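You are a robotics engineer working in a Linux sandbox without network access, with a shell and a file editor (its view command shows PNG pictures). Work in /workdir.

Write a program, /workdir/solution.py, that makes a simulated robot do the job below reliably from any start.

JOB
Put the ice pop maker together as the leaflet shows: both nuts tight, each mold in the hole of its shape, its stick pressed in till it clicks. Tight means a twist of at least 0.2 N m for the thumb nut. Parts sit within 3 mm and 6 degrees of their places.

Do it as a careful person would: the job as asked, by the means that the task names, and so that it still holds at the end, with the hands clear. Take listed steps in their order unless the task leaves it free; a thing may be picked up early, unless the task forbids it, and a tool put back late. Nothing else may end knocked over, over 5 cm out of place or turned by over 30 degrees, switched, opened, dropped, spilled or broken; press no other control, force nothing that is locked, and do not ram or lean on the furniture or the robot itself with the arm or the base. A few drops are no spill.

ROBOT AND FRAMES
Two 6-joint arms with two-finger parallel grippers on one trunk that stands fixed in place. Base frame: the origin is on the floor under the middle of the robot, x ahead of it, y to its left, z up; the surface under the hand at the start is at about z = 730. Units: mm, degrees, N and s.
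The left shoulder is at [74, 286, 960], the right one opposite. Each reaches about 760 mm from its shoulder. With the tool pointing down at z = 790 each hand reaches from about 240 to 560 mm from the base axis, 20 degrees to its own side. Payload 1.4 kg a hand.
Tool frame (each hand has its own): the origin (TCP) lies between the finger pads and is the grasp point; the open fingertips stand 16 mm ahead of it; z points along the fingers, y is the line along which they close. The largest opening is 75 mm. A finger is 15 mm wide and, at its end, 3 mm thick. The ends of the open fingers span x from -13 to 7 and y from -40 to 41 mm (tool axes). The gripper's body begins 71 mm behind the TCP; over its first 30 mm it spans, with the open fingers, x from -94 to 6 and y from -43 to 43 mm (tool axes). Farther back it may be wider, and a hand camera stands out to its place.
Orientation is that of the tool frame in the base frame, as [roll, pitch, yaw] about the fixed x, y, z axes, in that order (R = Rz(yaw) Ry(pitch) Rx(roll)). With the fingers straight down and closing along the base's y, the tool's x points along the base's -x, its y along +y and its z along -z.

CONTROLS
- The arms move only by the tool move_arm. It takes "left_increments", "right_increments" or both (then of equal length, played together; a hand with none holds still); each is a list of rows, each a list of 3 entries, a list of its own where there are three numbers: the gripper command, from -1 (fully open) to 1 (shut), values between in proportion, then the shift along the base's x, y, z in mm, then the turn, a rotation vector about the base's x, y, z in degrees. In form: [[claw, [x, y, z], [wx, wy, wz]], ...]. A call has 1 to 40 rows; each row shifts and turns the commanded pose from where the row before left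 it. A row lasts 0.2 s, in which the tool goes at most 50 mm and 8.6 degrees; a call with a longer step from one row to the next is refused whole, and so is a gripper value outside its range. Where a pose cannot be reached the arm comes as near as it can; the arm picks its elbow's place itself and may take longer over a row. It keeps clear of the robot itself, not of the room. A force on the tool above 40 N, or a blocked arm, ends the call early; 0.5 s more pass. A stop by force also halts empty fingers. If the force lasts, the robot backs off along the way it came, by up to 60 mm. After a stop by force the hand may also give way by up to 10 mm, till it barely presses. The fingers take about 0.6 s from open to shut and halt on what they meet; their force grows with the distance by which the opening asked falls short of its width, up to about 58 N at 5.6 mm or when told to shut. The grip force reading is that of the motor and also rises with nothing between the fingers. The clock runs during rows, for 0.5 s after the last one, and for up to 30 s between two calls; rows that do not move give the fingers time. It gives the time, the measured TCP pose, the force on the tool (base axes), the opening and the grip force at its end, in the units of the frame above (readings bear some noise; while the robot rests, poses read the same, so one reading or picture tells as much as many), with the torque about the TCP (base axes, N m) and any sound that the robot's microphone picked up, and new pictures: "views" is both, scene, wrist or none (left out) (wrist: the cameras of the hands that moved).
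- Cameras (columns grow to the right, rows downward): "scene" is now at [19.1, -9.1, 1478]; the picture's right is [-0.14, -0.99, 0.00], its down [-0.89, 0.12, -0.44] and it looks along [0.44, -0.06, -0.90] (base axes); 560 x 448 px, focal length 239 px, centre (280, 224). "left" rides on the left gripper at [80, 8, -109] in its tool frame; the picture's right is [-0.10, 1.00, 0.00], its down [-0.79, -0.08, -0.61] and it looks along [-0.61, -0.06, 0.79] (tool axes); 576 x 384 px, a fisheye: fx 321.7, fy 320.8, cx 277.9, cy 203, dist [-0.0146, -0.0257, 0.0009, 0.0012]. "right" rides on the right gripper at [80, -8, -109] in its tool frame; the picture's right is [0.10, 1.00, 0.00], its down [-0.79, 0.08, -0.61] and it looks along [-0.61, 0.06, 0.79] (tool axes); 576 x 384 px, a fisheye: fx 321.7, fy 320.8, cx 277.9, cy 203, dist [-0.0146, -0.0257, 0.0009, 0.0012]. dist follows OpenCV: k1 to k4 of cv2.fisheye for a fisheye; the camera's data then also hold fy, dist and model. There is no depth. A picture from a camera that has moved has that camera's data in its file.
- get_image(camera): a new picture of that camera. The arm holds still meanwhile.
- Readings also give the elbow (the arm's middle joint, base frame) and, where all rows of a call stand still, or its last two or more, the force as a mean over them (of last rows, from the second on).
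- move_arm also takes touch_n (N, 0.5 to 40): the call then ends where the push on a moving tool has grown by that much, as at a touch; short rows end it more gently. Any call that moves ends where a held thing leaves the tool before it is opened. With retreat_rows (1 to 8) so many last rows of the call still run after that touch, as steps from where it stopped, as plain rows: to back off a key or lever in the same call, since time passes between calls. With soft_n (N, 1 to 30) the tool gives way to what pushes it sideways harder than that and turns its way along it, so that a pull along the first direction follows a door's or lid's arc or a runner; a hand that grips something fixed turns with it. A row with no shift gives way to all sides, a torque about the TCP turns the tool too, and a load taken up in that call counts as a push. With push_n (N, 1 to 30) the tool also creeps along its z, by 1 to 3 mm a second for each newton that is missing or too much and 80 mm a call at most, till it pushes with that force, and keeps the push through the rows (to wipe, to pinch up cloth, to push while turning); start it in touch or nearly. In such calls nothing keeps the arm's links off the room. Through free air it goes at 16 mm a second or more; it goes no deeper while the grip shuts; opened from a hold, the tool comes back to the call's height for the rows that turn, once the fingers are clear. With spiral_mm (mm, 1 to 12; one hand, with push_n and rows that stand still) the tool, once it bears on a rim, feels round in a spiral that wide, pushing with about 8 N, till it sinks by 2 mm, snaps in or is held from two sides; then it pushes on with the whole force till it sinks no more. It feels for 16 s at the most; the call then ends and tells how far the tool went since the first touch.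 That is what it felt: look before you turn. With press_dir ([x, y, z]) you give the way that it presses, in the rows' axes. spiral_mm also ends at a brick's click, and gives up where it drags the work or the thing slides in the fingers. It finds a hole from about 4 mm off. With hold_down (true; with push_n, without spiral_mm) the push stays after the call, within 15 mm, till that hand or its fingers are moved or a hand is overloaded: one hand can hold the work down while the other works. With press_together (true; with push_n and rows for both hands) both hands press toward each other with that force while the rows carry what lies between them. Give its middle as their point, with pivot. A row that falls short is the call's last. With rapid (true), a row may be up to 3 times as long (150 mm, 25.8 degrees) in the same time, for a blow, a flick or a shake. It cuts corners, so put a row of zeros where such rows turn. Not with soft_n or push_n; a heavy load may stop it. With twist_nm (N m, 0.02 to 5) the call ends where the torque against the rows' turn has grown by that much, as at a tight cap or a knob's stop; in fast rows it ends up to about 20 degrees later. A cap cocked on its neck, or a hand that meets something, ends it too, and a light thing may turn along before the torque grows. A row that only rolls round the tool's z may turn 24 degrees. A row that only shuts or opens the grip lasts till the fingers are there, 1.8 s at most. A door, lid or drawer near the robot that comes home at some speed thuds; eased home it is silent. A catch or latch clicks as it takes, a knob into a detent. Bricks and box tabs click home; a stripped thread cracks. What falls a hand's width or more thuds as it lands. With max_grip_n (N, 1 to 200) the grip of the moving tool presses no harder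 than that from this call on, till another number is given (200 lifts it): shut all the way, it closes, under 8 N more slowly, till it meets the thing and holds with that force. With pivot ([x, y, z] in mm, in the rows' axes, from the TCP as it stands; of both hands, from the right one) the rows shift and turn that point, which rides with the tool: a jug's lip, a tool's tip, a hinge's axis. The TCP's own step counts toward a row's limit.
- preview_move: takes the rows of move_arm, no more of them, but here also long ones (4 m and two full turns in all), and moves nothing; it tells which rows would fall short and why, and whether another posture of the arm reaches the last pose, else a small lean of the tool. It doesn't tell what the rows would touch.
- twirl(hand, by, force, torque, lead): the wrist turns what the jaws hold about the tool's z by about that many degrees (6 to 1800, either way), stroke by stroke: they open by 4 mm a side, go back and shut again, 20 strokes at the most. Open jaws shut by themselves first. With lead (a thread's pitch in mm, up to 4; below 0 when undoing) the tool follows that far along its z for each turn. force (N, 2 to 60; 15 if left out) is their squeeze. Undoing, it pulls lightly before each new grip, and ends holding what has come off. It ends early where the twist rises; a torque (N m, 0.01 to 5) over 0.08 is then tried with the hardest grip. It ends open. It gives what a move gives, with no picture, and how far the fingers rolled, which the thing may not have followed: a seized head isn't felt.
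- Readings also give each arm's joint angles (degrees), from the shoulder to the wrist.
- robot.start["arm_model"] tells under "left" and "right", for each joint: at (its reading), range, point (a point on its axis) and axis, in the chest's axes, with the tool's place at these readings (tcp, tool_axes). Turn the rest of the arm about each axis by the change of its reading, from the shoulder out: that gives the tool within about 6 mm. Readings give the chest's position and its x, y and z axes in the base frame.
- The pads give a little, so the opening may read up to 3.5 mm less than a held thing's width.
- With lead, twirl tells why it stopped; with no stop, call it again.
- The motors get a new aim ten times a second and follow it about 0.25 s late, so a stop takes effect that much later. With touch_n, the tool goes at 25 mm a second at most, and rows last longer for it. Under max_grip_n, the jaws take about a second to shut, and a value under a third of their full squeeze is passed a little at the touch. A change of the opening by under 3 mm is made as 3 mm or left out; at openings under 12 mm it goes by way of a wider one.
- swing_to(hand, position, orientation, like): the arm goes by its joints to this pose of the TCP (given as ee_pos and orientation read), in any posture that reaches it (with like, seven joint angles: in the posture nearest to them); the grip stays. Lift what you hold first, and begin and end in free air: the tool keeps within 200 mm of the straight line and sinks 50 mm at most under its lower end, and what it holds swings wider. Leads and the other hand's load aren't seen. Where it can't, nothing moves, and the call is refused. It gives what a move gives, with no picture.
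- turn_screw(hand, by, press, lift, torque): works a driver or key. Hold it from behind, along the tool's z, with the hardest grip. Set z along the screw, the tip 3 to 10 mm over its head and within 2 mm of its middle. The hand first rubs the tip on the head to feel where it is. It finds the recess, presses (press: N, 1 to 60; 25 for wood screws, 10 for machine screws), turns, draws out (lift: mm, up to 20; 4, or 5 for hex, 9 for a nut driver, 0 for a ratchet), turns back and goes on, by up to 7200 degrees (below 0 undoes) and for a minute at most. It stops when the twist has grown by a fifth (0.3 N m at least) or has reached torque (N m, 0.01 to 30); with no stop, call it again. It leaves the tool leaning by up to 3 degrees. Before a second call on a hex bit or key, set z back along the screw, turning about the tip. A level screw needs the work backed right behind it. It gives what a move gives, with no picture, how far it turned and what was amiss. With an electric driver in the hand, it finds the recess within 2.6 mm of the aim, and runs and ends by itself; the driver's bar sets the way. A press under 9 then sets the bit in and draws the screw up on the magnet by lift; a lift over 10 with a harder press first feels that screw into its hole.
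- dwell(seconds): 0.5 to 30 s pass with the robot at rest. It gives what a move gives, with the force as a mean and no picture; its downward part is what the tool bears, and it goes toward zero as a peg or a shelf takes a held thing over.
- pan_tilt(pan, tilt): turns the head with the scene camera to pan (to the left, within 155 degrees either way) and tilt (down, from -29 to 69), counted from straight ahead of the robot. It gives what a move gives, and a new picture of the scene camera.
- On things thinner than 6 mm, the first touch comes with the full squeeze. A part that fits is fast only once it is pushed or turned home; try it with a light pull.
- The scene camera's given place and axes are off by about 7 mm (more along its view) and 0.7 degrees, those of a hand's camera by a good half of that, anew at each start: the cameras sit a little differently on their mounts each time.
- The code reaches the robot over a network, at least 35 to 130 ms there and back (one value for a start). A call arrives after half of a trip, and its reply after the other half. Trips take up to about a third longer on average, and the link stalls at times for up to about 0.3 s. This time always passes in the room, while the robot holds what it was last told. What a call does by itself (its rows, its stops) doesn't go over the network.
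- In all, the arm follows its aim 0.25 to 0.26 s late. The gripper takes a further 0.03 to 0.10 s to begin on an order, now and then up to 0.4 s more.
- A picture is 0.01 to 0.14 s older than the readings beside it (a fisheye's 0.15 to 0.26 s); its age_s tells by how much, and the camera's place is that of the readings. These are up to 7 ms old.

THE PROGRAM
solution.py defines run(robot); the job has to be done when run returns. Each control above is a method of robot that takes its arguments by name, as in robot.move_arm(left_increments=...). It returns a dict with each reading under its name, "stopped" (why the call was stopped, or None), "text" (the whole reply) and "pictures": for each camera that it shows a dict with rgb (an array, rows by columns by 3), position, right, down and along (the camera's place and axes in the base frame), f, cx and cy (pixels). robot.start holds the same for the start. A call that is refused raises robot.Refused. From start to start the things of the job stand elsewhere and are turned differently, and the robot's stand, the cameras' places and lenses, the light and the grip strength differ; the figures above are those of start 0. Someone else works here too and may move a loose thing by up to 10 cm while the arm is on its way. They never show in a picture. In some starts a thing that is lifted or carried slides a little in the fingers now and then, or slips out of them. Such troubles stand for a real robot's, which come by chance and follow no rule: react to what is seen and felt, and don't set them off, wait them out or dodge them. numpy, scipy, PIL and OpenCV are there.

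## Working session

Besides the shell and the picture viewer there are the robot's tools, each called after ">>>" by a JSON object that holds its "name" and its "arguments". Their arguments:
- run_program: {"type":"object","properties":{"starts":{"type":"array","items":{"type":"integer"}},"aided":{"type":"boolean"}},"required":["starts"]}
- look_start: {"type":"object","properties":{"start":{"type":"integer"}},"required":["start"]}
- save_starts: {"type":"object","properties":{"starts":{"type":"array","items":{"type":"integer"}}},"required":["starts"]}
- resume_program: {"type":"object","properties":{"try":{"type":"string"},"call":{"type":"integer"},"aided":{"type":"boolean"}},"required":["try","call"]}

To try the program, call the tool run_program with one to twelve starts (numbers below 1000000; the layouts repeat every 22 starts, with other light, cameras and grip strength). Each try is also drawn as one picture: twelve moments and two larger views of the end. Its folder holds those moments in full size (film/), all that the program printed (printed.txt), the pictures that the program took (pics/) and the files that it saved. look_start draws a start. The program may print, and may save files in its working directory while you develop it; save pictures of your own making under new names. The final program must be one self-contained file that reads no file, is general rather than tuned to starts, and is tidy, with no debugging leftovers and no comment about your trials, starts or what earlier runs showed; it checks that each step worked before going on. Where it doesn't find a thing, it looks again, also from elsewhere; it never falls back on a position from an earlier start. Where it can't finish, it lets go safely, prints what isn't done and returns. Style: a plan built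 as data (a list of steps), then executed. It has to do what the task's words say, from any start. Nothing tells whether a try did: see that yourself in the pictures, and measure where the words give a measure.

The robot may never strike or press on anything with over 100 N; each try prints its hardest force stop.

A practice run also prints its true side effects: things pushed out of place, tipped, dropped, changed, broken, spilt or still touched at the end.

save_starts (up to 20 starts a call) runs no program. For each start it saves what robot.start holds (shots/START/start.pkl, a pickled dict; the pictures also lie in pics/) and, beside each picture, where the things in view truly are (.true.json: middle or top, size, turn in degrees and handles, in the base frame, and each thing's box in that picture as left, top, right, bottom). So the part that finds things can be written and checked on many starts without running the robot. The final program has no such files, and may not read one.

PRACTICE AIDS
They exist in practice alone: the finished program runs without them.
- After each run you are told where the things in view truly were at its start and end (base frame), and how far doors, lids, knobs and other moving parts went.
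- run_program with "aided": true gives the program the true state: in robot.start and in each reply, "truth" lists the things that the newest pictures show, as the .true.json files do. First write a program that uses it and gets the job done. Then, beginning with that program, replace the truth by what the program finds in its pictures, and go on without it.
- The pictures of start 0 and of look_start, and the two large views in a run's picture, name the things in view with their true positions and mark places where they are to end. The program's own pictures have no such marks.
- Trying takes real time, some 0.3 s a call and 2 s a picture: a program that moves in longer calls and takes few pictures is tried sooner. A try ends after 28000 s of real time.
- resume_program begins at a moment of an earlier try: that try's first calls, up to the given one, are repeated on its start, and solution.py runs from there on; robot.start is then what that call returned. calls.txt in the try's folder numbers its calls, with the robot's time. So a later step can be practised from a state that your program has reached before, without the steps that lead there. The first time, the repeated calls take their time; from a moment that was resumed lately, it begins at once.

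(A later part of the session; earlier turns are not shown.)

```bash
cd /workdir; cat src/g_rig.py src/h_survey.py src/i_grasps.py
```

```text
# ------------------------------------------------------------------ moving and looking

LENS = np.array([80.0, 0, -109])
SIGHT = rot(Y, -20) @ Z
PARKED = np.array([-58.0, -8, 92, 82, 90, 0])


class Failure(Exception):
    """Something did not work out; the step that it belongs to is begun again."""


def in_sight(world, T, points, without=()):
    """Which points the camera of a hand at pose T would show."""
    x, y, z = (apply(invert(T), points) - LENS).T
    seen = (z > 0) & (-x > 0.1 * z) & (-x < 0.62 * z) & (abs(y) < 0.8 * z)
    eye = apply(T, LENS)
    for body in world.bodies:
        i = np.flatnonzero(seen & (body not in without))
        seen[i] = depth_of(body.shape, body.T, eye, unit(points[i] - eye)) > norm(points[i] - eye) - 3
    return seen


class Rig:
    """The robot, with the estimate that its readings and pictures feed."""

    def __init__(self, robot):
        self.robot, self.reply = robot, robot.start
        self.world = World(robot.start)
        self.arms = self.world.arms
        self.aims = {hand: arm.reading for hand, arm in self.arms.items()}
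        self.openings = {hand: FULL_OPEN for hand in HANDS}
        self.looks = {hand: 0 for hand in HANDS}

    def call(self, name, **options):
        self.reply = getattr(self.robot, name)(**options)
        self.world.read(self.reply)
        return self.reply

    def row(self, hand, T):
        shift, rotation = gap(self.aims[hand], T)
        self.aims[hand] = T
        return [float(np.clip(1 - 2 * self.openings[hand] / FULL_OPEN, -1, 1)), shift.tolist(), rotation.tolist()]

    def play(self, ways, **options):
        """Aims each hand's motors at its poses in turn; tells whether they went through all of them."""
        for first in range(0, len(next(iter(ways.values()))), 40):
            rows = {hand + "_increments": [self.row(hand, T) for T in way[first:first + 40]] for hand, way in ways.items()}
            reply = self.call("move_arm", **rows, **options)
            if reply["stopped"] or any("out of reach" in key for key in reply):
                self.aims.update({hand: self.arms[hand].reading for hand in ways})
                return False
        return True

    def aim_for(self, hand, T):
        """Where to aim the motors for the tool to go from where it is to the true pose T."""
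        arm = self.arms[hand]
        shift, rotation = gap(arm.reading, arm.reading_for(T))
        return pose(turn(rotation) @ self.aims[hand][:3, :3], self.aims[hand][:3, 3] + shift)

    def slide(self, hand, T, pace=12, rest=1, **options):
        """Moves the tool straight to T, by at most pace mm a row."""
        aims = between(self.aims[hand], self.aim_for(hand, T), pace, min(pace / 2, 6))
        return self.play({hand: aims + aims[-1:] * rest}, **options)

    def settle(self, hand, T, mm=0.5, degrees=0.4, tries=4):
        """Takes out what the soft joints have left of the way to T."""
        for _ in range(tries):
            shift, rotation = gap(self.arms[hand].T, T)
            if norm(shift) < mm and norm(rotation) < degrees:
                break
            self.slide(hand, T)

    def relax(self, hand):
        """Aims the motors at where the tool is, so that it presses on nothing."""
        self.play({hand: between(self.aims[hand], self.arms[hand].reading, 12, 6)})

    def travel(self, hand, T, without=()):
        """Takes the tool to T by a free way."""
        arm = self.arms[hand]
        route = Space(self.world, hand, without).route(T)
        if route is None and not self.arms[OTHER[hand]].load:
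            self.park(OTHER[hand])
            route = Space(self.world, hand, without).route(T)
        if route is None:
            raise Failure(f"the {hand} hand finds no free way")
        route[0], route[-1] = (joints(hand, each)[0] for each in (self.aims[hand], arm.reading_for(T)))
        aims = []
        for a, b in zip(route, route[1:]):
            count = strides(hand, a, b) + 2
            times = np.linspace(0, 1, 200)
            speeds = np.cumsum(np.minimum(np.minimum(times, 1 - times) * count / 2, 1) + 0.01)
            shares = np.interp(np.linspace(0, 1, math.ceil(count) + 1), times, speeds - speeds[0])[1:]
            aims += list(links(hand, a + (b - a) * (shares / shares[-1])[:, None])[0])
        if not self.play({hand: aims}):
            raise Failure(f"the {hand} arm was stopped on its way: {self.reply['stopped']}")

    def park(self, hand):
        arm = self.arms[hand]
        if abs(arm.q - PARKED).max() > 3:
            if Space(self.world, hand).route(arm.nearly(PARKED)) is None:
                raise Failure(f"the {hand} arm cannot make way")
            self.travel(hand, arm.nearly(PARKED))

    def open_to(self, hand, opening, **options):
        self.openings[hand] = opening
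        self.play({hand: [self.aims[hand]] * 2}, **options)

    def snap(self, *hands):
        """Pictures of the hands' cameras, once the arms are at rest."""
        rows = {hand + "_increments": [self.row(hand, self.aims[hand])] for hand in hands}
        shown = self.call("move_arm", **rows, views="wrist")["pictures"]
        return [self.world.picture(hand, shown[hand]) for hand in hands]

    def look(self, *hands, bodies=None):
        """Takes pictures and refines the estimate by them."""
        pictures = self.snap(*hands)
        for hand in hands:
            self.looks[hand] += 1
        self.world.fit(pictures, bodies, with_fingers=all(self.looks[hand] < 5 for hand in hands))
        return pictures

    def overview(self):
        """A picture of the head camera with both arms out of its way."""
        for hand in HANDS:
            self.park(hand)
        return self.world.picture("scene", self.call("pan_tilt", pan=0, tilt=60)["pictures"]["scene"])

    def viewpoints(self, hand, targets, near, far, count, steepest=0, flattest=65):
        """Free poses, at random, from which a hand's camera looks at one of the targets."""
        arm, tries = self.arms[hand], 40 * count
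        R = rot(Z, CHANCE.uniform(0, 360, tries)) @ rot(Y, CHANCE.uniform(0, 90, tries))
        R = R @ rot(Z, CHANCE.uniform(0, 360, tries)) @ DOWN
        sight, targets = R @ SIGHT, targets[CHANCE.integers(len(targets), size=tries)]
        poses = pose(R, targets - sight * CHANCE.uniform(near, far, (tries, 1)) - R @ LENS)
        slope = np.arccos(-sight[:, 2]) / RAD
        poses = poses[(arm.solve(poses)[1] > 6) & (slope > steepest) & (slope < flattest)][:3 * count]
        if len(poses):
            load = arm.load and (arm.load.shape, arm.load.grip)
            poses = poses[Space(self.world, hand).room(poses, load=load) > 24]
        return poses[:count]

    def scan(self, hand, points, most, earlier=(), near=220, far=380, flattest=60):
        """Takes pictures until each of the points was seen from several sides, or so many are taken."""
        arm, pictures = self.arms[hand], []
        poses = self.viewpoints(hand, points, near, far, 140, flattest=flattest)
        if not len(poses):
            return pictures
        to_eyes = apply(poses, LENS)[:, None] - points
        worth = np.array([in_sight(self.world, T, points) for T in poses]) * np.minimum(290 / norm(to_eyes), 1) ** 2

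        def discount(T):
            to_eye = apply(T, LENS) - points
            apart = np.arccos((unit(to_eyes) * unit(to_eye)).sum(-1).clip(-1, 1)) / RAD
            worth[:] *= 1 - in_sight(self.world, T, points) * (norm(to_eye) < 420) * (1 - 0.5 * ramp(apart, 10, 45))

        for picture in earlier:
            if picture.name in HANDS:
                discount(picture.tool)
        while len(pictures) < most and worth.sum(1).max() > 0.02 * len(points):
            best = (worth.sum(1) / (1 + 0.002 * abs(arm.solve(poses)[0] - arm.q).max(1))).argmax()
            self.travel(hand, poses[best])
            pictures += self.look(hand)
            discount(poses[best])
        return pictures
# ------------------------------------------------------------------ the survey of the table

STANDING = np.array([6, 6, 0.3, 0.05, 0.05, 2])


def lattice(low, high, height, step=25):
    return block(np.arange(low[0], high[0], step), np.arange(low[1], high[1], step), (height,))


class Surveyor(Rig):
    """Finds the things on the table, and finds them again."""

    def find_furniture(self):
        world, picture = self.world, self.overview()
        finder = Finder(world, [picture])

        def find(kind, around, reach, turns=12):
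            T, _, share = finder.level(kind, around, reach, turns)
            if share < 0.5:
                raise Failure(f"the {kind} is not seen")
            body = world.add(kind, T, STANDING * (1, 1, 10 if kind == "plate" else 1, 1, 1, 1))
            finder.paint(body)
            return T[:3, 3]

        base = find("base", pose(rot(Z, 90), (450, 0, TABLE)), (220, 300))
        rack = find("rack", pose(at=base + (-50, -300, 0)), 130)
        board = find("board", pose(at=base + (-50, 300, 0)), 130)
        find("plate", pose(at=board + 20 * Z), 130)
        find("leaflet", pose(at=(rack + board) / 2 + 190 * X), 40, 5)
        world.fit([picture], world.bodies)
        world.table = np.array([rack[:2] - (190, 240), board[:2] + (200, 240)])
        return picture

    def free_of_things(self, points):
        for body in self.world.bodies:
            points = points[body.shape.distance(apply(invert(body.T), points), 5) > 4]
        return points

    def survey(self):
        world = self.world
        for hand in HANDS:
            self.open_to(hand, FULL_OPEN)
        pictures = [self.find_furniture()]
        rack, board = world.one("rack").T, world.one("board").T
        for x in (0, 95):
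            world.add("stand", rack @ pose(rot(Z, 90), (x, -80, BOARD_TOP)), np.array([3, 3, 0.5, 1, 1, 2]))
        left = lattice(board[:2, 3] - (150, 170), board[:2, 3] + (140, 30), TABLE + 60)
        right = self.free_of_things(lattice(rack[:2, 3] - (205, 140), rack[:2, 3] + (140, 190), TABLE + 25))
        roof = apply(rack, np.repeat(RACK_HOLES, 4, 0) + 20 * Z)
        low, high = np.r_[120, world.table[0, 1] - 50, TABLE], np.r_[world.table[1] + 50, TABLE + 140]
        world.floor = TABLE + 125
        pictures += self.scan("left", left, 4)
        self.park("left")
        pictures += self.scan("right", np.vstack([right, roof]), 6)
        self.collect(pictures, low, high)
        world.floor = TABLE
        if self.missing() or any(body.evidence < 200 for body in world.all("stick")):
            for body in [body for body in world.all("stick") if body.evidence < 200]:
                world.remove(body)
            pictures += self.scan("right", right, 4, pictures, near=170, flattest=78)
            self.collect(pictures, low, high)

    def missing(self):
        return [kind for kind in PARTS if len(self.world.all(kind)) < 2]

    def collect(self, pictures, low, high):
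        """Adds the missing parts that the pictures show within a box."""
        world = self.world
        for picture in pictures:
            world.aim(picture)
        finder = Finder(world, pictures)
        for kind in sorted(PARTS, key=lambda kind: family(kind) != "mold"):
            while len(world.all(kind)) < 2:
                T, merit = finder.loose(kind, low, high)
                if not merit:
                    break
                body = world.add(kind, T, np.array([2, 2, 2, 2, 2, 4.0]))
                world.fit(pictures, [body], current=False)
                finder.paint(body)
# ------------------------------------------------------------------ grasps, and the choice among them

PAD = np.array([-1.0, 0, 9])
AJAR, STAND_OFF = 9.0, 55.0


def grasp_sites(kind):
    """Where a thing can be pinched: the point, the line of closing, the width there, and a cost."""
    form = kind.split()[0]
    around = [rot(Z, a) @ X for a in range(0, 180, 30)]
    if form in FORMS:
        length, width = FORMS[form][1:3]
        sides = [(axis, length) for axis in around] if form == "round" else [(X, length), (Y, width)]
    if kind == "base":
        return [((end * STUD_X, y, 32), X, 21, abs(y) / 40) for end in (1, -1) for y in (-20, 0, 20)]
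    if kind == "stand":
        return [((0, y, z), X, 12.2, abs(y) / 30 + (56 - z) / 60) for y in (-17, 0, 17) for z in (56, 36, 12)] + [
            ((0, 0, z), Y, 56, 0.8 + (58 - z) / 60) for z in (58, 35, 12)]
    if kind == "plate":
        return [((0, 0, z), axis, width, cost + (z - 14) / 4) for z in (14, 16)
                for axis, width, cost in ((Y, 10, 0), (X, 46, 1))]
    if kind == "nut":
        return [((0, 0, z), axis, 25, (z - 11) / 5) for z in (11, 14) for axis in around]
    if family(kind) == "mold":
        return [((0, 0, z), axis, size - 9.2 * max(1 - z / COLLAR, 0), cost) for axis, size in sides
                for z, cost in ((87, 0), (55, 0.6), (25, 0.8))]
    return ([((0, 0, z), Y, 11, cost) for z, cost in ((82, 0), (91, 0.2), (100, 0.6))] + [((0, 0, 98), X, 21, 1.2)]
            + [((0, 0, z), axis, width, cost + (40 - z) / 40) for z in (8, 24, 40)
               for axis, width, cost in ((Y, 3, 0.4), (X, 10, 0.6))]
            + [((0, 0, CAP + 2), axis, size + 4, 1.0) for axis, size in sides[::3 if form == "round" else 1]])


def backed(poses, distance):
    """Tool poses drawn back along the fingers."""
    return poses @ pose(at=-distance * Z)


class Grasps:
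    """Poses of the tool in a thing's frame, with the width between the fingers and a cost for each."""

    def __init__(self, poses, widths, costs):
        self.poses, self.widths, self.costs = poses, np.asarray(widths, float), np.asarray(costs, float)

    def __getitem__(self, which):
        return Grasps(self.poses[which], self.widths[which], self.costs[which])


@functools.lru_cache(maxsize=None)
def grasps_of(kind):
    poses, widths, costs = [], [], []
    for point, axis, width, cost in grasp_sites(kind):
        for side, lean in itertools.product((1, -1), range(0, 360, 15)):
            along = rot(axis, lean) @ -Z
            R = np.c_[np.cross(side * axis, along), side * axis, along]
            poses.append(pose(R, point - R @ PAD))
            widths.append(width)
            costs.append(cost)
    every, thing = Grasps(np.array(poses), widths, costs), [(SHAPES[kind], np.eye(4))]
    every = every[hand_room(every.poses, every.widths + 4, thing) > 0.9]
    for distance in (8, 18, 30, 45):
        every = every[hand_room(backed(every.poses, distance), every.widths + AJAR + 5, thing) > 1.5]
    return every


def sharing(kind, T, width):
    """The room that each grasp of a thing has beside a hand that holds it with its tool at T."""
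    every = grasps_of(kind)
    holder = [(shape, T @ local) for shape, local, _ in hand_pieces(width + AJAR)]
    room = hand_room(every.poses, every.widths + AJAR, holder)
    for distance in (20, STAND_OFF):
        i = np.flatnonzero(room > 2)
        if len(i):
            leaving = [(shape, backed(T, distance) @ local) for shape, local, _ in hand_pieces(width + AJAR)]
            room[i] = np.min([room[i], hand_room(backed(every.poses[i], distance), every.widths[i] + AJAR, holder),
                              hand_room(every.poses[i], every.widths[i], leaving)], 0)
    return room


def hardship(space, stages, openings):
    """The cost of each of some ways of the tool, given as its poses at each stage; infinite if it is barred."""
    slack = np.min([space.arm.solve(poses)[1] for poses in stages], 0)
    room = np.where(slack > 4, ROOMY, 0)
    for poses in stages:
        i = np.flatnonzero(room > 1)
        if len(i):
            room[i] = np.minimum(room[i], space.room(poses[i], openings[i]))
    return np.where(room > 1, 2 * ramp(slack, 18, 4) ** 2 + 0.3 * ramp(slack, 45, 10) + 4 * ramp(room, 6, 1) ** 2, np.inf)


def best_of(costs, poses, count):
    """The cheapest few of some grasps that are not much alike."""
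    costs, chosen = costs.copy(), []
    while len(chosen) < count and np.isfinite(costs.min()):
        chosen.append(costs.argmin())
        costs[norm((poses - poses[chosen[-1]])[:, :3].reshape(-1, 12) / np.tile((1, 1, 1, 50), 3)) < 0.6] += 0.7
        costs[chosen[-1]] = np.inf
    return chosen
```

```bash
cd /workdir; cat src/j_planner.py src/k_seats.py src/l_handling.py
```

```text
# ------------------------------------------------------------------ planning a part's way

# A hand's hold on a part: the tool's pose in the part's frame, the width between the fingers, its cost, the
# shifts by which the part leaves its place, and the tool's pose and opening before the fingers shut, if askew.
Hold = collections.namedtuple("Hold", "hand T width cost exit askew", defaults=[None, None])
# Where a part goes with a hold: to its "seat", onto a "shelf" to be taken anew, or "over" to the other hand.
Leg = collections.namedtuple("Leg", "hold to T next", defaults=[None])
# A part's seat: the thing that has it, the part's poses there, the length of the straight way in,
# and the angle from the upright up to which the tool can put it there.
Seat = collections.namedtuple("Seat", "parent poses lead lean")
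REGRASP = 3.0


def along(shifts, step):
    """Shifts at most a step apart along a way from zero through the given shifts."""
    corners = np.vstack([np.zeros(3), shifts])
    return np.vstack([np.linspace(a, b, 1 + max(1, math.ceil(norm(b - a) / step)))[1:]
                      for a, b in zip(corners, corners[1:])])


class Planner:
    """Finds the holds by which a part gets from where it is to a seat."""

    def __init__(self, world, body):
        self.world, self.body, self.every = world, body, grasps_of(body.kind)
        self.spaces = {hand: Space(world, hand, [body], alone=True) for hand in HANDS}
        self.sharing = {}

    def free(self, poses):
        return self.spaces["left"].piece_room(self.body.shape, poses)

    def exits(self):
        """Ways by which the part gets clear of what is around it: straight up, or else sideways first."""
        T = self.body.T
        heights = np.arange(5, 125, 5.0)
        room = self.free(shifted(T, heights[:, None] * Z))
        stuck = T[2, 2] > 0.97 and family(self.body.kind) in ("stick", "stand", "mold", "nut", "plate")
        if stuck or room.min() > -1.2:
            clear = np.flatnonzero((np.minimum.accumulate(room[::-1])[::-1] >= min(room.max(), 12) - 2) & (heights > 20))
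            yield 0.0, [heights[clear[0] if len(clear) else -1] * Z]
            if stuck:
                return
        ways = [[lift * Z, lift * Z + length * way, (lift + 50) * Z + length * way]
                for lift in (3, 9, 17) for length in (15, 30, 50, 75, 105, 135) for way in rot(Z, range(0, 360, 15)) @ X]
        steps = [along(way, 7) for way in ways]
        rooms = np.split(self.free(shifted(T, np.vstack(steps))), np.cumsum([len(each) for each in steps]))
        costs = np.array([0.5 + norm(way[1]) / 80 + 0.15 * ramp(room, 5, -1).sum() + 9 * ramp(room[-1], 6, 0)
                          if room.min() > -1.2 else np.inf for way, room in zip(ways, rooms)])
        for _ in range(4):
            best = costs.argmin()
            if costs[best] < 8:
                yield costs[best], ways[best]
            costs[[angle(way[1] * (1, 1, 0), ways[best][1] * (1, 1, 0)) < 35 for way in ways]] = np.inf

    def takings(self, hand, grasps, openings, exits):
        """The cost of taking the part with each of some grasps, and the way out that goes with it."""
        space, poses = self.spaces[hand], self.body.T @ grasps.poses
        reaching = hardship(space, [backed(poses, distance) for distance in (0, 15, 32, STAND_OFF)], openings)
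        i, costs = np.flatnonzero(np.isfinite(reaching)), np.full((len(exits), len(poses)), np.inf)
        for k, (cost, way) in enumerate(exits if len(i) else ()):
            leaving = hardship(space, [shifted(poses[i], by) for by in along(way, 22)], grasps.widths[i])
            costs[k, i] = cost + np.maximum(reaching[i], leaving) + grasps.costs[i] + 0.4 * (1 + poses[i, 2, 2])
        return costs.min(0), [exits[k][1] for k in costs.argmin(0)]

    def squeezes(self, hand, exits):
        """Holds for a cramped place: the fingers come in askew, and turn the part as they shut."""
        every, space, body = self.every, self.spaces[hand], self.body
        limits = np.array([2, 4, 2, 22, 8, 22, 8.0])
        near = np.flatnonzero((body.T @ every.poses)[:, 2, 2] < 0.1)
        index, changes = CHANCE.choice(near, 2500), CHANCE.uniform(-1, 1, (2500, 7)) * limits

        def tools(index, changes):
            R = Rotation.from_rotvec(changes[:, 3:6], degrees=True).as_matrix()
            return every.poses[index] @ pose(R, PAD + changes[:, :3] - R @ PAD), every.widths[index] + 13 + changes[:, 6]

        for _ in range(6):
            poses, openings = tools(index, changes)
            room = np.minimum(space.arm.solve(body.T @ poses)[1] / 2, 6) - 20 * (openings > FULL_OPEN)
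            for distance in (0, 18, 45):
                i = np.flatnonzero(room > np.percentile(room, 50 if distance else 0) - 1e-6) if distance else np.flatnonzero(room > 0)
                room[np.setdiff1d(np.arange(len(room)), i)] -= 5
                if len(i):
                    back = backed(poses[i], distance)
                    own = 1.5 * hand_room(back, openings[i], [(body.shape, np.eye(4))])
                    room[i] = np.min([room[i], own, space.room(body.T @ back, openings[i])], 0)
            best = np.argsort(norm(changes[:, 3:6:2]) / 20 + every.costs[index] - room)
            best = best[np.sort(np.unique(index[best], return_index=True)[1])][:40]
            index, changes = np.repeat(index[best], 12), np.repeat(changes[best], 12, 0)
            steps = CHANCE.normal(size=changes.shape) * limits / 4 * (np.arange(len(index)) % 12 > 0)[:, None]
            changes = np.clip(changes + steps, -limits, limits)
        index, changes = index[::12], changes[::12]
        poses, openings = tools(index, changes)
        extra = np.where(hand_room(poses, openings, [(body.shape, np.eye(4))]) > 1, 1 + norm(changes[:, 3:6:2]) / 15, np.inf)
        costs, ways = self.takings(hand, Grasps(poses, every.widths[index], every.costs[index] + extra), openings, exits)
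        return [Hold(hand, every.poses[index[i]], every.widths[index[i]], costs[i], ways[i], (poses[i], openings[i]))
                for i in best_of(costs, poses, 6)]

    def seatings(self, hand, grasps, seat):
        """The cost of seating the part with each of some grasps, and the best of the seat's poses for each."""
        poses = (seat.parent.T @ seat.poses)[:, None] @ grasps.poses
        lean = np.arccos((-poses[..., 2, 2]).clip(-1, 1)) / RAD
        costs, which = np.full(lean.shape, np.inf), np.nonzero(lean < seat.lean)
        if len(which[0]):
            poses = poses[which]
            stages = [poses, backed(poses, 20), backed(poses, 45)]
            stages += [shifted(poses, by) for by in along([(seat.lead + 15) * Z], 30)]
            costs[which] = hardship(self.spaces[hand], stages, grasps.widths[which[1]] + AJAR) + (lean[which] / 40) ** 2
        return costs.min(0) + grasps.costs, seat.poses[costs.argmin(0)]

    def holds(self, hand, costs, count, exits=None):
        every = self.every
        return [Hold(hand, every.poses[i], every.widths[i], costs[i], exits and exits[i])
                for i in best_of(costs, every.poses, count)]

    def first_holds(self, exits):
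        holds = []
        for hand in HANDS:
            costs, ways = self.takings(hand, self.every, self.every.widths + AJAR, exits)
            holds += self.holds(hand, costs, 10, ways)
        if min([hold.cost for hold in holds] + [9]) > exits[0][0] + 2.5:
            holds += [hold for hand in HANDS for hold in self.squeezes(hand, exits)]
        return holds

    def crowding(self, hold):
        """The cost of each grasp while another hand has this hold."""
        key = hold.T.tobytes()
        if key not in self.sharing:
            room = sharing(self.body.kind, hold.T, hold.width)
            self.sharing[key] = np.where(room > 3, 3 * ramp(room, 16, 3) ** 2, np.inf)
        return self.sharing[key]

    def meeting(self, giver, taker):
        """A pose of the part in the air at which two hands can both hold it."""
        R = Rotation.random(5000, CHANCE).as_matrix()
        poses = pose(R, CHANCE.uniform((310, -130, 880), (470, 130, 1060), (len(R), 3)) - R @ self.body.shape.centre)
        slack = np.min([self.world.arms[hold.hand].solve(backed(poses @ hold.T, distance))[1]
                        for hold in (giver, taker) for distance in (0, STAND_OFF)], 0)
        order = np.argsort(poses[:, 2, 3] / 100 + 3 * ramp(slack, 30, 8) + 99 * (slack < 8))[:60]
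        poses = poses[order[slack[order] > 8]]
        for hold, distance in itertools.product((giver, taker), (0, STAND_OFF)):
            if len(poses):
                load = (self.body.shape, invert(hold.T)) if distance == 0 else None
                poses = poses[self.spaces[hold.hand].room(backed(poses @ hold.T, distance), hold.width + 20, load) > 20]
        for T in poses[:12]:
            arms = [self.world.arms[hold.hand] for hold in (giver, taker)]
            space = Space(self.world, taker.hand, self.world.bodies, alone=True)
            space.add_arm(arms[0], T @ giver.T, giver.width + AJAR)
            ends = np.array([backed(T @ taker.T, distance) for distance in (0, STAND_OFF)])
            balls = [arm.balls(arm.solve(T @ hold.T)[0]) for arm, hold in zip(arms, (giver, taker))]
            if space.room(ends, taker.width + AJAR).min() > 2 and cdist(*balls).min() > 2 * ARM_BALL + 25:
                return T
        return None

    def shelves(self):
        """Poses at which the part can stand free on the table, a board or the rack."""
        world, count = self.world, 1500
        rack, board = world.one("rack").T, world.one("board").T
        spots = [apply(T, CHANCE.uniform((*low, z), (*high, z), (count // 4, 3))) for T, low, high, z in (
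            (rack, (-160, 150), (200, 500), 0), (board, (-120, -115), (120, 115), BOARD_TOP),
            (rack, (-120, -110), (120, 110), BOARD_TOP), (rack, (-88, 2), (88, 103), RACK_TOP))]
        if self.body.kind == "nut":
            spots.append(apply(world.one("plate").T, np.repeat(block((-70, 70), (0,), (PLATE_TOP,)), 30, 0)))
        spots = np.vstack(spots)
        poses = pose(rot(Z, CHANCE.uniform(0, 360, len(spots))), spots)
        poses = poses[self.free(shifted(poses, 15 * Z)) > 13.5]
        return poses[(self.free(shifted(poses, 30 * Z)) > 25) & (self.free(shifted(poses, 90 * Z)) > 25)]

    def shelf(self, giver, taker):
        """A pose at which the part can be put down with one hold and taken up with another."""
        poses, costs = self.shelves, 0
        for hold in (giver, taker) if len(poses) else ():
            tools = poses @ hold.T
            stages = [tools, backed(tools, 25), backed(tools, STAND_OFF), shifted(tools, 40 * Z)]
            own = hardship(self.spaces[hold.hand], stages, np.full(len(poses), hold.width + 20))
            poses, costs = poses[np.isfinite(own)], (costs + own)[np.isfinite(own)]
            if not len(poses):
                break
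        return poses[costs.argmin()] if len(poses) else None

    def chains(self, firsts, seat):
        """Orders of holds that may lead to the seat: cost, holds, and how each passes to the next."""
        every, stands = self.every, family(self.body.kind) in ("mold", "nut")
        floor = Shape("wood", [slab(900, 900, -50, 0)], step=900)
        seating = {hand: self.seatings(hand, every, seat)[0] for hand in HANDS}
        lasts = [hold for hand in HANDS for hold in self.holds(hand, seating[hand], 8)]
        for first in firsts:
            taker = OTHER[first.hand]
            for last in self.holds(taker, seating[taker] + self.crowding(first), 4):
                yield first.cost + REGRASP + last.cost, (first, last), "over"
            upright = stands and hand_room(first.T[None], first.width + AJAR, [(floor, np.eye(4))])[0] > 1.5
            for last in lasts:
                if upright:
                    yield first.cost + REGRASP - 0.5 + last.cost, (first, last), "shelf"
                if last.hand == first.hand:
                    for middle in self.holds(taker, every.costs + self.crowding(first) + self.crowding(last), 2):
                        yield first.cost + 2 * REGRASP + middle.cost + last.cost, (first, middle, last), "over"

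    def leg(self, seat, held=None):
        """The next leg of the part's way to the seat, from where it lies or with the hold that it is in."""
        if held:
            return self.best_leg([held], seat)
        exits = self.exits()
        tried = list(itertools.islice(exits, 1))
        leg = tried and self.best_leg(self.first_holds(tried), seat)
        if not leg:
            tried += list(exits)
            leg = tried and self.best_leg(self.first_holds(tried), seat)
        return leg or None

    def best_leg(self, firsts, seat):
        cost, leg = np.inf, None
        for hand in HANDS:
            own = [hold for hold in firsts if hold.hand == hand]
            if own:
                grasps = Grasps(np.array([hold.T for hold in own]), *zip(*(hold[2:4] for hold in own)))
                costs, poses = self.seatings(hand, grasps, seat)
                if costs.min() < cost:
                    cost, leg = costs.min(), Leg(own[costs.argmin()], "seat", poses[costs.argmin()])
        if not firsts or cost < min(hold.cost for hold in firsts) + REGRASP:
            return leg
        for total, holds, how in sorted(self.chains(firsts, seat), key=lambda chain: chain[0])[:40]:
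            if total > cost:
                break
            stations = [(self.meeting if how == "over" else self.shelf)(*pair) for pair in zip(holds, holds[1:])]
            if all(T is not None for T in stations):
                return Leg(holds[0], how, stations[0], holds[1])
        return leg
# ------------------------------------------------------------------ where the parts belong


def turned(at, turns):
    return pose(rot(Z, turns), at)


def socket_seat(world, end):
    return Seat(world.one("base"), turned((end * STUD_X, 0, SOCKET_FLOOR), (0, 180)), SOCKET_TOP - SOCKET_FLOOR, 50)


def plate_seat(world):
    return Seat(world.one("base"), turned((0, 0, SOCKET_FLOOR + STAND_TOP), (0, 180)), STUD_TOP - STAND_TOP, 50)


def stud_seat(stand):
    return Seat(stand, turned((0, 0, STUD_TOP - 3), range(0, 360, 30)), 3, 4)


def hole_seat(world, form, at):
    turns = range(0, 360, {"round": 30, "square": 90, "flat": 180}[form])
    return Seat(world.one("plate"), turned(at + (PLATE_TOP - COLLAR) * Z, turns), COLLAR, 62)


def mouth_seat(world, mold):
    """A stick's seat in a mold, with its handle along the plate."""
    form, lengthwise = mold.kind.split()[0], azimuth(mold.T[:3, :3].T @ world.one("plate").T[:3, 0])
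    turn_by = lengthwise if form == "round" else 90 * round(lengthwise / 90)
    return Seat(mold, turned((MOLD_TOP - CAP) * Z, (turn_by, turn_by + 180)), CAP, 62)
# ------------------------------------------------------------------ taking, carrying and letting go

GRIP_FORCE = {"base": 50, "stand": 50, "plate": 200, "nut": 40, "mold": 25, "stick": 50}
IN_HAND = np.array([1.2, 0.5, 1.2, 1.5, 3, 1.5])


class Handler(Surveyor):
    """Takes things and moves them."""

    def confirm(self, body, hand):
        """Looks at a thing that is about to be taken, and makes sure that it is where it was."""
        pictures = self.look(hand)
        if body.support < 0.5:
            self.world.loosen([body], np.array([3, 3, 2, 3, 3, 4.0]))
            self.world.fit(pictures, [body])
        if body.evidence > 15 and body.support < 0.45:
            raise Failure(f"the {body.kind} is not where it was")

    def widest(self, body, hand, local, least):
        """The widest opening from the least up with which the fingers have room on their way in."""
        openings = np.minimum(least + np.array([14, 9, 4, 0]), FULL_OPEN)
        space = Space(self.world, hand, [body])
        room = np.min([space.room(np.tile(backed(body.T @ local, distance), (4, 1, 1)), openings)
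                       for distance in (0, 15, 32, STAND_OFF)], 0)
        return openings[np.minimum(room, (openings - least) / 2 + 4.5).argmax()]

    def reach(self, body, hold):
        """Brings the open fingers round a thing."""
        hand, (local, least) = hold.hand, hold.askew or (hold.T, hold.width + AJAR)
        if not self.arms[OTHER[hand]].load:
            self.park(OTHER[hand])
        self.openings[hand] = self.widest(body, hand, local, least)
        self.travel(hand, backed(body.T @ local, STAND_OFF))
        before = body.T
        self.confirm(body, hand)
        if norm(gap(before, body.T)[0]) > 8:
            raise Failure(f"the {body.kind} has moved")
        self.slide(hand, backed(body.T @ local, 22))
        self.settle(hand, backed(body.T @ local, 20), 1.5, 1.0, 1)
        self.slide(hand, body.T @ local, pace=5)
        self.settle(hand, body.T @ local, 1.2, 1.0, 2)
        if norm(gap(self.arms[hand].T, body.T @ local)[0]) > 3:
            raise Failure(f"the {hand} hand does not get to the {body.kind}")

    def shut(self, body, hold):
        arm = self.arms[hold.hand]
        self.open_to(hold.hand, 0, max_grip_n=GRIP_FORCE[family(body.kind)])
        if not -5 < arm.opening - hold.width < 3:
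            raise Failure(f"the {body.kind} is not between the fingers")

    def note_held(self, body, hold):
        """Takes in that the fingers have shut on a thing, which centres it and turns it flat to them."""
        world, arm = self.world, self.arms[hold.hand]
        T, axes, pad = arm.T @ invert(hold.T), arm.T[:3, :3], apply(arm.T, PAD)
        if hold.askew:
            world.put(body, T, 2 * IN_HAND, arm, axes, pad)
        else:
            world.pass_to(body, arm)
            world.loosen([body], np.array([0.4, 3, 0.4, 3, 1.5, 3]), axes, pad)
            world.tie(body, T, arm, np.array([4, 0.3, 4, 0.8, 6, 0.8]), axes, pad)

    def take(self, body, hold):
        hand, arm = hold.hand, self.arms[hold.hand]
        self.reach(body, hold)
        self.shut(body, hold)
        self.note_held(body, hold)
        start = arm.T
        for by in hold.exit:
            self.slide(hand, shifted(start, by), pace=8, rest=0)
        self.look(hand)

    def let_go(self, hand):
        """Opens the fingers and draws them back."""
        arm = self.arms[hand]
        body = arm.load
        self.world.jolt(arm)
        self.world.pass_to(body, None)
        self.open_to(hand, min(arm.opening + AJAR + 2, FULL_OPEN))
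        self.slide(hand, backed(arm.T, 45), pace=8)

    def pull_base(self, by):
        """Slides the base along the table by one of its sockets."""
        base, every, holds = self.world.one("base"), grasps_of("base"), []
        poses = base.T @ every.poses
        stages = [poses, backed(poses, STAND_OFF), shifted(poses, by / 2), shifted(poses, by), backed(shifted(poses, by), 45)]
        for hand in HANDS:
            costs = hardship(Space(self.world, hand, [base], alone=True), stages, every.widths + AJAR)
            costs += every.costs + 1 + poses[:, 2, 2]
            holds += [Hold(hand, every.poses[i], every.widths[i], costs[i], None) for i in best_of(costs, poses, 1)]
        if not holds:
            raise Failure("no hand reaches the base")
        hold = min(holds, key=lambda hold: hold.cost)
        hand, arm = hold.hand, self.arms[hold.hand]
        self.reach(base, hold)
        self.shut(base, hold)
        start = arm.T
        self.slide(hand, shifted(start, by), pace=6)
        self.slide(hand, shifted(start, by), pace=3)
        shift, rotation = gap(start, arm.T)
        base.T = twist(np.r_[shift, rotation] * LEVEL, start[:3, 3]) @ base.T
        self.world.loosen([base], np.array([2, 2, 0.1, 0.05, 0.05, 3]), about=arm.T[:3, 3])
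        self.relax(hand)
        self.open_to(hand, hold.width + AJAR + 2)
        self.slide(hand, backed(arm.T, STAND_OFF))
        self.look(hand)

    def off_by(self, body, T):
        """How far the underside of a thing lies sideways from where it would be at pose T, at the most."""
        low, high = body.shape.solids[0].low, body.shape.solids[0].high
        corners = block((low[0], high[0]), (low[1], high[1]), (low[2],)) * (0.85, 0.5, 1)
        return norm((apply(body.T, corners) - apply(T, corners))[:, :2]).max()

    def line_up(self, body, T, within, tries=6):
        """Brings a held thing to T, until it lies no more than so far to the side."""
        for _ in range(tries):
            self.slide(body.arm.hand, T @ invert(body.grip), pace=6)
            if self.off_by(body, T) < within and abs(body.T[2, 3] - T[2, 3]) < 2:
                break

    def lower(self, hand, depth, pace=3):
        """Aims the tool so much lower; tells by how much it falls short of that."""
        arm, before = self.arms[hand], self.arms[hand].T[2, 3]
        aims = between(self.aims[hand], shifted(self.aims[hand], -depth * Z), pace, 9)
        self.play({hand: aims + aims[-1:]})
        return depth - (before - arm.T[2, 3])
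```

```bash
cd /workdir; for f in dev/build.py dev/hooks.py dev/vw.py dev/sh.py dev/x3.py dev/x4.py dev/x5.py dev/x6.py dev/t23.py dev/t31.py dev/fake.py; do echo "#### $f"; cat $f; done
```

```text
#### dev/build.py
import glob,sys
src='\n\n'.join(open(f).read() for f in sorted(glob.glob('/workdir/src/*.py')))
if len(sys.argv)>1: src+='\n\n'+open('/workdir/dev/hooks.py').read()+'\n\n'+open(sys.argv[1]).read()
open('/workdir/solution.py','w').write(src)
#### dev/hooks.py
# ---- development hooks (not part of the final program)
import pickle as _pickle, time as _time, io as _io, os as _os, traceback as _tb
np.set_printoptions(precision=2,suppress=True,linewidth=170)
_NAMED={**{'S:'+k:v for k,v in SHAPES.items()}}
class _P(_pickle.Pickler):
    def persistent_id(s,o):
        if isinstance(o,type) and globals().get(o.__name__) is o and o.__module__==World.__module__: return 'C:'+o.__name__
        if isinstance(o,Shape): return [k for k,v in _NAMED.items() if v is o][0]
        if isinstance(o,_Robot): return 'R'
    def reducer_override(s,o):
        t=type(o)
        if globals().get(t.__name__) is t and t.__module__==World.__module__ and not isinstance(o,(Shape,tuple)):
            return object.__new__,(t,),o.__dict__
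        return NotImplemented
class _U(_pickle.Unpickler):
    def persistent_load(s,k): return None if k=='R' else globals()[k[2:]] if k[0]=='C' else _NAMED[k]
def _dump(o,f): _P(open(f,'wb')).dump(o)
def _load(f): return _U(open(f,'rb')).load()
class _Robot:
    def __init__(s,r,n=0):
        s.r=r;s.start=r.start;s.Refused=r.Refused;s.n=n;s.f=open('log.pkl','wb');s.put('start',{},r.start);s.t=0
    def put(s,name,k,o):
        o=dict(o);o['pictures']={c:dict(p,rgb=cv2.imencode('.png',p['rgb'])[1]) for c,p in (o.get('pictures') or {}).items()}
        _pickle.dump((s.n,name,k,o),s.f);s.f.flush()
    def __getattr__(s,name):
        def f(**k):
            o=getattr(s.r,name)(**k);s.n+=1;s.put(name,k,o);s.t=o.get('time',s.t)
            if o.get('stopped'): print(f'  [{s.n}] stopped:',o['stopped'])
            for key in o:
                if 'out of reach' in key: print(f'  [{s.n}]',key,o[key])
            return o
        return f
def brief(b): return f'{b.kind} {b.centre.round(1)} z{b.T[:3,2].round(2)} x{b.T[:3,0].round(2)} sup {b.support:.2f}/{b.evidence:.0f}'
def overlay(w,c,sc=1.5,crop=None):
    im=cv2.resize(c.rgb[...,::-1].clip(0,255).astype(np.uint8),None,fx=sc,fy=sc,interpolation=cv2.INTER_CUBIC)
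    for b in w.bodies:
        e=Edges(c,b.shape,b.T,[(o.shape,o.T) for o in w.bodies if o is not b])
        for u,k in zip((c.pixels(apply(b.T,b.shape.points[e.index]))+.5)*sc-.5,e.by_colour): cv2.circle(im,tuple((u*16).astype(int).tolist()),14,(255,0,255) if k else (0,0,0),-1,cv2.LINE_AA,4)
    if crop is not None: im=im[int(crop[1]*sc):int(crop[3]*sc),int(crop[0]*sc):int(crop[2]*sc)]
    return im[::-1,::-1].copy() if c.name!='scene' else im
_look=Rig.look
def _look2(self,*hands,**k):
    _os.makedirs('w',exist_ok=True)
    pics=self.snap(*hands);_dump((self.world,k),f'w/{self.robot.n}_before.pkl')
    snap=self.snap;self.snap=lambda *h:pics
    try: r=_look(self,*hands,**k)
    finally: del self.snap
    _dump(self.world,f'w/{self.robot.n}.pkl')
    return r
Rig.look=_look2
def checkpoint(job,tag=''):
    _os.makedirs('w',exist_ok=True);_dump(job,f'w/job{job.robot.n}.pkl');print(f'== [{job.robot.n}] t={job.robot.t} cpu={_time.process_time():.0f} {tag}')
def resumed(robot,folder,n):
    job=_load(f'/workdir/runs/{folder}/w/job{n}.pkl');job.robot=_Robot(robot,n);return job
def rep(job,h,tag=''):
    o=job.reply;a=job.arms[h];s,r=gap(a.reading,job.aims[h])
    print(f'[{job.robot.n}]',tag,h,'T',a.T[:3,3],'lag',s,r,'F',o[h+'_wrist_force'],o[h+'_torque'],'w',o[h+'_gripper_width'],o[h+'_grip_force'])
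import sys as _sys
def quiet():
    _sys.stdout=open('out.txt','w',buffering=1)
def say(*a): print(*a);print(*a,file=_sys.__stdout__ if False else _OUT)
_OUT=_sys.stdout
def guarded(f):
    def run(robot):
        global _OUT
        _OUT=_sys.stdout;quiet()
        try: f(robot)
        except Exception: say(_tb.format_exc()[-900:])
        finally: _sys.stdout=_OUT
    return run
#### dev/vw.py
exec(open("/workdir/dev/lib.py").read())
exec(compile(open('/workdir/dev/hooks.py').read(),'hooks','exec'))
load,dump=_load,_dump
def oldlog(run):
    L=pickle.load(open(f'/workdir/runs/{run}/log.pkl','rb'))
    for i in range(1,len(L)):
        for k,v in L[i-1][2].items():
            if k!='pictures': L[i][2].setdefault(k,v)
    return [l[2] for l in L]
def folder(run): return sorted(glob.glob(f'/workdir/runs/{run}'))[-1]
def log(run):
    f=open(folder(run)+'/log.pkl','rb');L={}
    while True:
        try: n,name,k,o=pickle.load(f)
        except Exception: return L
        L[n]=dict(o,name=name,args=k)
def decoded(p): return dict(p,rgb=cv2.imdecode(p['rgb'],1))
def seen(run,n,L=None,before=False):
    L=L or log(run);w=load(f'{folder(run)}/w/{n}_before.pkl')[0] if before else load(f'{folder(run)}/w/{n}.pkl')
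    return w,[w.picture(h,decoded(p)) for h,p in L[n]['pictures'].items()]
__all__=[k for k in globals() if k[:2]!='__']
#### dev/sh.py
# sh.py RUN scale [raw] calls... -> v/a.png
from vw import *
run,sc=sys.argv[1],float(sys.argv[2]);L=log(run);ims=[];args=sys.argv[3:];raw='raw' in args;crop=None;cols=None
for a in args:
    if a=='raw': continue
    if a[0]=='c': x0,y0,x1,y1=map(int,a[1:].split(','));crop=(576-x1,384-y1,576-x0,384-y0);continue
    if a[0]=='n': cols=int(a[1:]);continue
    for n in ([n for n in L if L[n]['pictures'] and int(a.split('-')[0])<=n<=int(a.split('-')[-1])]):
        if os.path.exists(f'{folder(run)}/w/{n}.pkl'):
            w,pics=seen(run,n,L)
        else: w=World(L[n]);pics=[w.picture(h,decoded(p)) for h,p in L[n]['pictures'].items()]
        if raw: w.bodies=[]
        for c in pics:
            im=overlay(w,c,sc,crop)[:int(384*sc)].copy();cv2.putText(im,f'{n}{c.name[0]}',(5,20),0,.7,(0,255,255),2);ims.append(im)
cv2.imwrite('/workdir/v/a.png',grid(ims,cols or max(1,min(len(ims),1750//ims[0].shape[1]))))
#### dev/x3.py
def state(job,b,seat,leg,tag):
    T=seat.parent.T@leg.T;s,r=gap(T,b.T);print(tag,'err',s,r,'off %.2f'%job.off_by(b,T),end=' ');rep(job,leg.hold.hand)
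def insert(job,b,seat,spread):
    w=job.world
    leg=Planner(w,b).leg(seat);print(b.kind,leg.hold.hand,leg.to,leg.hold.width,leg.hold.cost,leg.hold.exit)
    job.take(b,leg.hold);h=leg.hold.hand;a=job.arms[h];rep(job,h,'taken');print(brief(b),gap(invert(leg.hold.T),b.grip))
    at=lambda up:shifted(seat.parent.T@leg.T,up*Z)
    job.travel(h,at(seat.lead+14)@invert(b.grip));job.look(h);checkpoint(job,'hover '+b.kind)
    for k in range(4):
        job.line_up(b,at(seat.lead+3),.7);state(job,b,seat,leg,'lined')
        short=job.lower(h,10);state(job,b,seat,leg,'short %.1f'%short)
        if short<4: break
        job.lower(h,-10)
    job.lower(h,b.T[2,3]-at(0)[2,3]+5);state(job,b,seat,leg,'down')
    job.let_go(h);w.loosen([b],np.array([1,1,1,1,1,1.]));w.tie(b,at(0),seat.parent,np.array(spread),at(0)[:3,:3],at(0)[:3,3])
    job.look(h);say(brief(b),apply(invert(seat.parent.T),b.T[:3,3]));checkpoint(job,'done '+b.kind)
@guarded
def run(robot):
    job=resumed(robot,'009_start9',34);w=job.world
    base=w.one('base')
    job.pull_base(np.array([430-base.T[0,3],0,0]));say(brief(base));checkpoint(job,'pulled')
    for b,e in zip(w.all('stand'),(1,-1)):
        insert(job,b,socket_seat(w,e),(.6,.6,.3,.3,.5,.7))
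    insert(job,w.one('plate'),plate_seat(w),(1,1,.5,.5,.3,.4))
#### dev/x4.py
def state(job,b,T,tag):
    s,r=gap(T,b.T);print(tag,'err',s,'tilt',b.T[:2,2]/RAD,'q6 %.0f'%b.arm.q[5],end=' ');rep(job,b.arm.hand)
@guarded
def run(robot):
    job=resumed(robot,'011_start9',107);w=job.world
    b=w.all('nut')[0];st=w.all('stand')[1];seat=stud_seat(st)
    leg=Planner(w,b).leg(seat)
    job.take(b,leg.hold);h=leg.hold.hand;a=job.arms[h];rep(job,h,'taken');print(brief(b),gap(invert(leg.hold.T),b.grip))
    ts=np.arange(0,360,5);tools=st.T@turned((0,0,STUD_TOP),ts)@invert(b.grip);q,room=a.solve(tools)
    k=(abs(q[:,5]*SIDE[h]+100)+999*(room<5)).argmin();print(q[k],room[k])
    at=lambda up,by=0:st.T@turned((0,0,STUD_TOP+up),ts[k]-by)
    job.travel(h,at(16)@invert(b.grip));job.look(h);checkpoint(job,'hover')
    job.line_up(b,at(3),.6);state(job,b,at(0),'lined');job.look(h);state(job,b,at(0),'seen')
    for i in range(5):
        job.lower(h,3);state(job,b,at(0),'low')
    w.jolt(a);job.look(h);state(job,b,at(0),'seen');checkpoint(job,'on')
    for i in range(6):
        T=a.T;axis=b.T[:3,3];base=job.aims[h];r0=a.reading_for(T);aims=[]
        for j in range(1,6):
            s,r=gap(r0,a.reading_for(twist(np.array([0,0,0,0,0,-6.*j]),axis)@T));aims.append(pose(turn(r)@base[:3,:3],base[:3,3]+s))
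        job.play({h:aims+aims[-1:]});state(job,b,at(0),'turn');print(job.reply['text'][-200:] if 'sound' in job.reply['text'] else '')
    job.look(h);checkpoint(job,'turned')
    for i in range(4):
        job.lower(h,-4);state(job,b,at(0),'pull')
    job.look(h)
#### dev/x5.py
def roll(job,h,axis,by,drop=0,step=8,**k):
    a=job.arms[h];T=a.T;base=job.aims[h];r0=a.reading_for(T);aims=[];n=math.ceil(abs(by)/step)
    for j in range(1,n+1):
        s,r=gap(r0,a.reading_for(twist(np.array([0,0,-drop*j/n,0,0,-by*j/n]),axis)@T));aims.append(pose(turn(r)@base[:3,:3],base[:3,3]+s))
    return job.play({h:aims+aims[-1:]},**k)
@guarded
def run(robot):
    job=resumed(robot,'014_start9',170);w=job.world;h='right';a=job.arms[h];b=a.load;axis=np.array([441.2,-186.6,0]);z=a.T[2,3]
    def tell(tag):
        rep(job,h,f'{tag} q6 {a.q[5]:.0f}')
        print('    ',[(t['centre'],t['yaw']) for t in job.reply.get('truth',[]) if 'nut' in str(t)][:1],{k:v for k,v in job.reply.items() if 'sound' in k or 'hear' in k})
    for i in range(12):
        job.open_to(h,40)
        roll(job,h,axis,-(a.q[5]+104)*1.06,step=16,rapid=True);tell('back');T=a.T.copy();T[:2,3]=axis[:2];T[2,3]=z-.47*i;job.settle(h,T,1.2,1,2)
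        job.open_to(h,0,max_grip_n=15)
        ok=roll(job,h,axis,215,.47,twist_nm=.15);tell('turn')
        if not ok: break
    checkpoint(job)
    job.open_to(h,0,max_grip_n=200);tell('hard')
    if a.q[5]>60:
        job.open_to(h,40);roll(job,h,axis,-120);job.open_to(h,0,max_grip_n=200)
    for i in range(20):
        roll(job,h,axis,3);tell('fine')
        if job.reply[h+'_torque'][2]>.42: break
    job.relax(h);tell('relaxed');job.open_to(h,45);job.slide(h,backed(a.T,50));checkpoint(job)
#### dev/x6.py
def state(job,b,T,tag,h):
    s,r=gap(T,b.T);print(tag,'err',s,r,'off %.2f'%job.off_by(b,T),end=' ');rep(job,h)
def extra(job): print('     ',{k:v for k,v in job.reply.items() if k not in('text','pictures','time','head pan, tilt') and k[:4] not in('left','righ','ches','trut')})
def insert(job,b,seat,spread,release=True):
    w=job.world
    leg=Planner(w,b).leg(seat);print(b.kind,leg.hold.hand,leg.to,leg.hold.width,leg.hold.cost,leg.hold.exit,apply(leg.hold.T,PAD),(b.T@leg.hold.T)[:3,2])
    job.take(b,leg.hold);h=leg.hold.hand;a=job.arms[h];rep(job,h,'taken');print(brief(b),gap(invert(leg.hold.T),b.grip))
    at=lambda up:shifted(seat.parent.T@leg.T,up*Z)
    job.travel(h,at(seat.lead+14)@invert(b.grip));job.look(h);checkpoint(job,'hover '+b.kind)
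    job.line_up(b,at(seat.lead+3),1.5);state(job,b,at(0),'lined',h)
    job.line_up(b,at(16),1.5);job.look(h);job.line_up(b,at(12),.8);state(job,b,at(0),'lined',h)
    job.lower(h,b.T[2,3]-at(0)[2,3]+5);state(job,b,at(0),'down',h);extra(job)
    if release:
        job.let_go(h);w.loosen([b],np.array([1,1,1,1,1,1.]));w.tie(b,at(0),seat.parent,np.array(spread),at(0)[:3,:3],at(0)[:3,3])
        job.look(h);say(brief(b),apply(invert(seat.parent.T),b.T[:3,3]))
    checkpoint(job,'done '+b.kind);return h,at
@guarded
def run(robot):
    job=resumed(robot,'015_start9',216);w=job.world
    b=job.arms['right'].load;st=w.all('stand')[1];w.put(b,st.T@pose(at=76*Z),np.ones(6)*.5);w.loosen([w.one('base'),w.one('plate'),b]+w.all('stand'),np.array([2,2,.1,.1,.1,1]))
    job.look('right')
    for f in FORMS:
        at=min([a for g,a in HOLES if g==f],key=lambda a:-apply(w.one('plate').T,a)[0])
        insert(job,w.all(f+' mold')[0],hole_seat(w,f,at),(.4,.4,.3,.5,.5,1))
    b=w.all('square stick')[1];h,at=insert(job,b,mouth_seat(w,w.all('square mold')[0]),None,False)
    for i in range(10):
        job.lower(h,5);state(job,b,at(0),'press',h);extra(job)
        if job.reply[h+'_wrist_force'][2]>32 or 'click' in job.reply['text']: break
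    job.relax(h);job.let_go(h);job.look(h)
#### dev/t23.py
# plan every step of a surveyed layout, teleporting the parts
from t25 import *
def world_of(s):
    f=sorted(glob.glob(f'/workdir/runs/00[789]_start{s}/w/job*.pkl'))[-1];w=load(f).world;w.floor=TABLE
    for a in w.arms.values(): a.__dict__.setdefault('load',None)
    if not w.one('platform'): w.add('platform',gauge(s,w),np.ones(6))
    return w
def tilt(T): return round(math.degrees(math.acos(np.clip(-T[2,2],-1,1))))
def go(w,b,seat):
    t=time.time();held=None;txt=''
    for k in range(5):
        leg=Planner(w,b).leg(seat,held)
        if leg is None: txt+=' NONE';break
        h=leg.hold;txt+=f' {h.hand[0].upper()}(w{h.width:.0f} z{apply(h.T,PAD)[2]:.0f} t{tilt(b.T@h.T)} c{h.cost:.1f}{" askew" if h.askew else ""}{" side" if h.exit and len(h.exit)>1 else ""})>{leg.to}'
        if leg.to=='seat': b.T=seat.parent.T@leg.T;txt+=f' t{tilt(b.T@h.T)}';break
        b.T=leg.T;held=leg.next._replace(cost=0) if leg.to=='over' else None
    else: txt+=' LOOP'
    if 'NONE' in txt or 'LOOP' in txt: b.T=seat.parent.T@seat.poses[0]
    if V or 'NONE' in txt or 'LOOP' in txt or txt.count('>')>1: print(f'  {b.kind:12} {time.time()-t:4.1f}s{txt}')
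V='v' in sys.argv
if __name__=='__main__':
  for s in [a for a in sys.argv[1:] if a!='v']:
    w=world_of(s);base=w.one('base');base.T[0,3]=min(base.T[0,3],max(w.one("rack").T[0,3]-70,430));print(s,base.T[:2,3])
    st=w.all('stand')
    for b,e in zip(st,(1,-1)): go(w,b,socket_seat(w,e))
    go(w,w.one('plate'),plate_seat(w))
    for b,s in zip(w.all('nut'),st): go(w,b,stud_seat(s));b.T[2,3]-=9
    for f in FORMS:
        for b,at in zip(w.all(f+' mold'),[a for g,a in HOLES if g==f]): go(w,b,hole_seat(w,f,at))
    for f in FORMS:
        for b,m in zip(w.all(f+' stick'),w.all(f+' mold')): go(w,b,mouth_seat(w,m))
__all__=[k for k in globals() if k[:2]!='__']
#### dev/t31.py
from vw import *
L=log('018_start9');job=load(folder('018_start9')+'/w/job293.pkl');aims=job.aims;h='right'
o={};A=[];B=[]
for n in sorted(L):
    r=L[n];o.update(r)
    if n<=293: continue
    for c,d,w in r['args'].get(h+'_increments',[]): aims[h]=pose(turn(w)@aims[h][:3,:3],aims[h][:3,3]+d)
    T=read_pose(o,h);q=joints(h,T)[0];qa=joints(h,aims[h])[0];_,pts,ax=links(h,q)
    F=np.array(o[h+'_wrist_force']);M=np.array(o[h+'_torque']);tau=-(np.cross(ax,T[:3,3]-pts)@F/1000+ax@M)
    print(n,'lag',(qa-q).round(2),'tau',tau.round(2));A.append(qa-q);B.append(tau)
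A=np.array(A);B=np.array(B);print([np.polyfit(A[:,i],B[:,i],1).round(3) for i in range(6)])
#### dev/fake.py
# a kinematic stand-in for the robot, for dry runs of motion code (pictures are those of the start)
from vw import *
class Fake:
    class Refused(Exception): pass
    def __init__(s,n):
        s.start=pickle.load(open(f'/workdir/shots/{n}/start.pkl','rb'));s.o=dict(s.start);s.T={h:read_pose(s.o,h) for h in HANDS};s.rows=0
    def reply(s,pics):
        for h in HANDS: s.o[h+'_ee_pos']=s.T[h][:3,3].tolist();s.o[h+'_orientation']=Rotation.from_matrix(s.T[h][:3,:3]).as_euler('xyz',degrees=True).tolist()
        P={}
        for h in pics:
            p=dict(s.start['pictures'][h])
            if h!='scene':
                C=s.T[h]@invert(read_pose(s.start,h))@Picture(h,p).T;p.update(position=C[:3,3],right=C[:3,0],down=C[:3,1],along=C[:3,2],rgb=p['rgb']*0+90)
            P[h]=p
        return dict(s.o,pictures=P,stopped=None,time=s.rows*.2)
    def pan_tilt(s,**k): return s.reply(['scene'])
    def move_arm(s,views=None,**k):
        hs=[h for h in HANDS if h+'_increments' in k]
        for h in hs:
            for c,d,w in k[h+'_increments']:
                assert norm(d)<=50 and norm(w)<=8.6,(d,w)
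                s.T[h]=pose(turn(w)@s.T[h][:3,:3],s.T[h][:3,3]+d);s.rows+=1;assert joints(h,s.T[h])[1]>-1,joints(h,s.T[h]);s.o[h+'_gripper_width']=(1-c)*37.5
        return s.reply(hs if views else [])
__all__=[k for k in globals() if k[:2]!='__']
```

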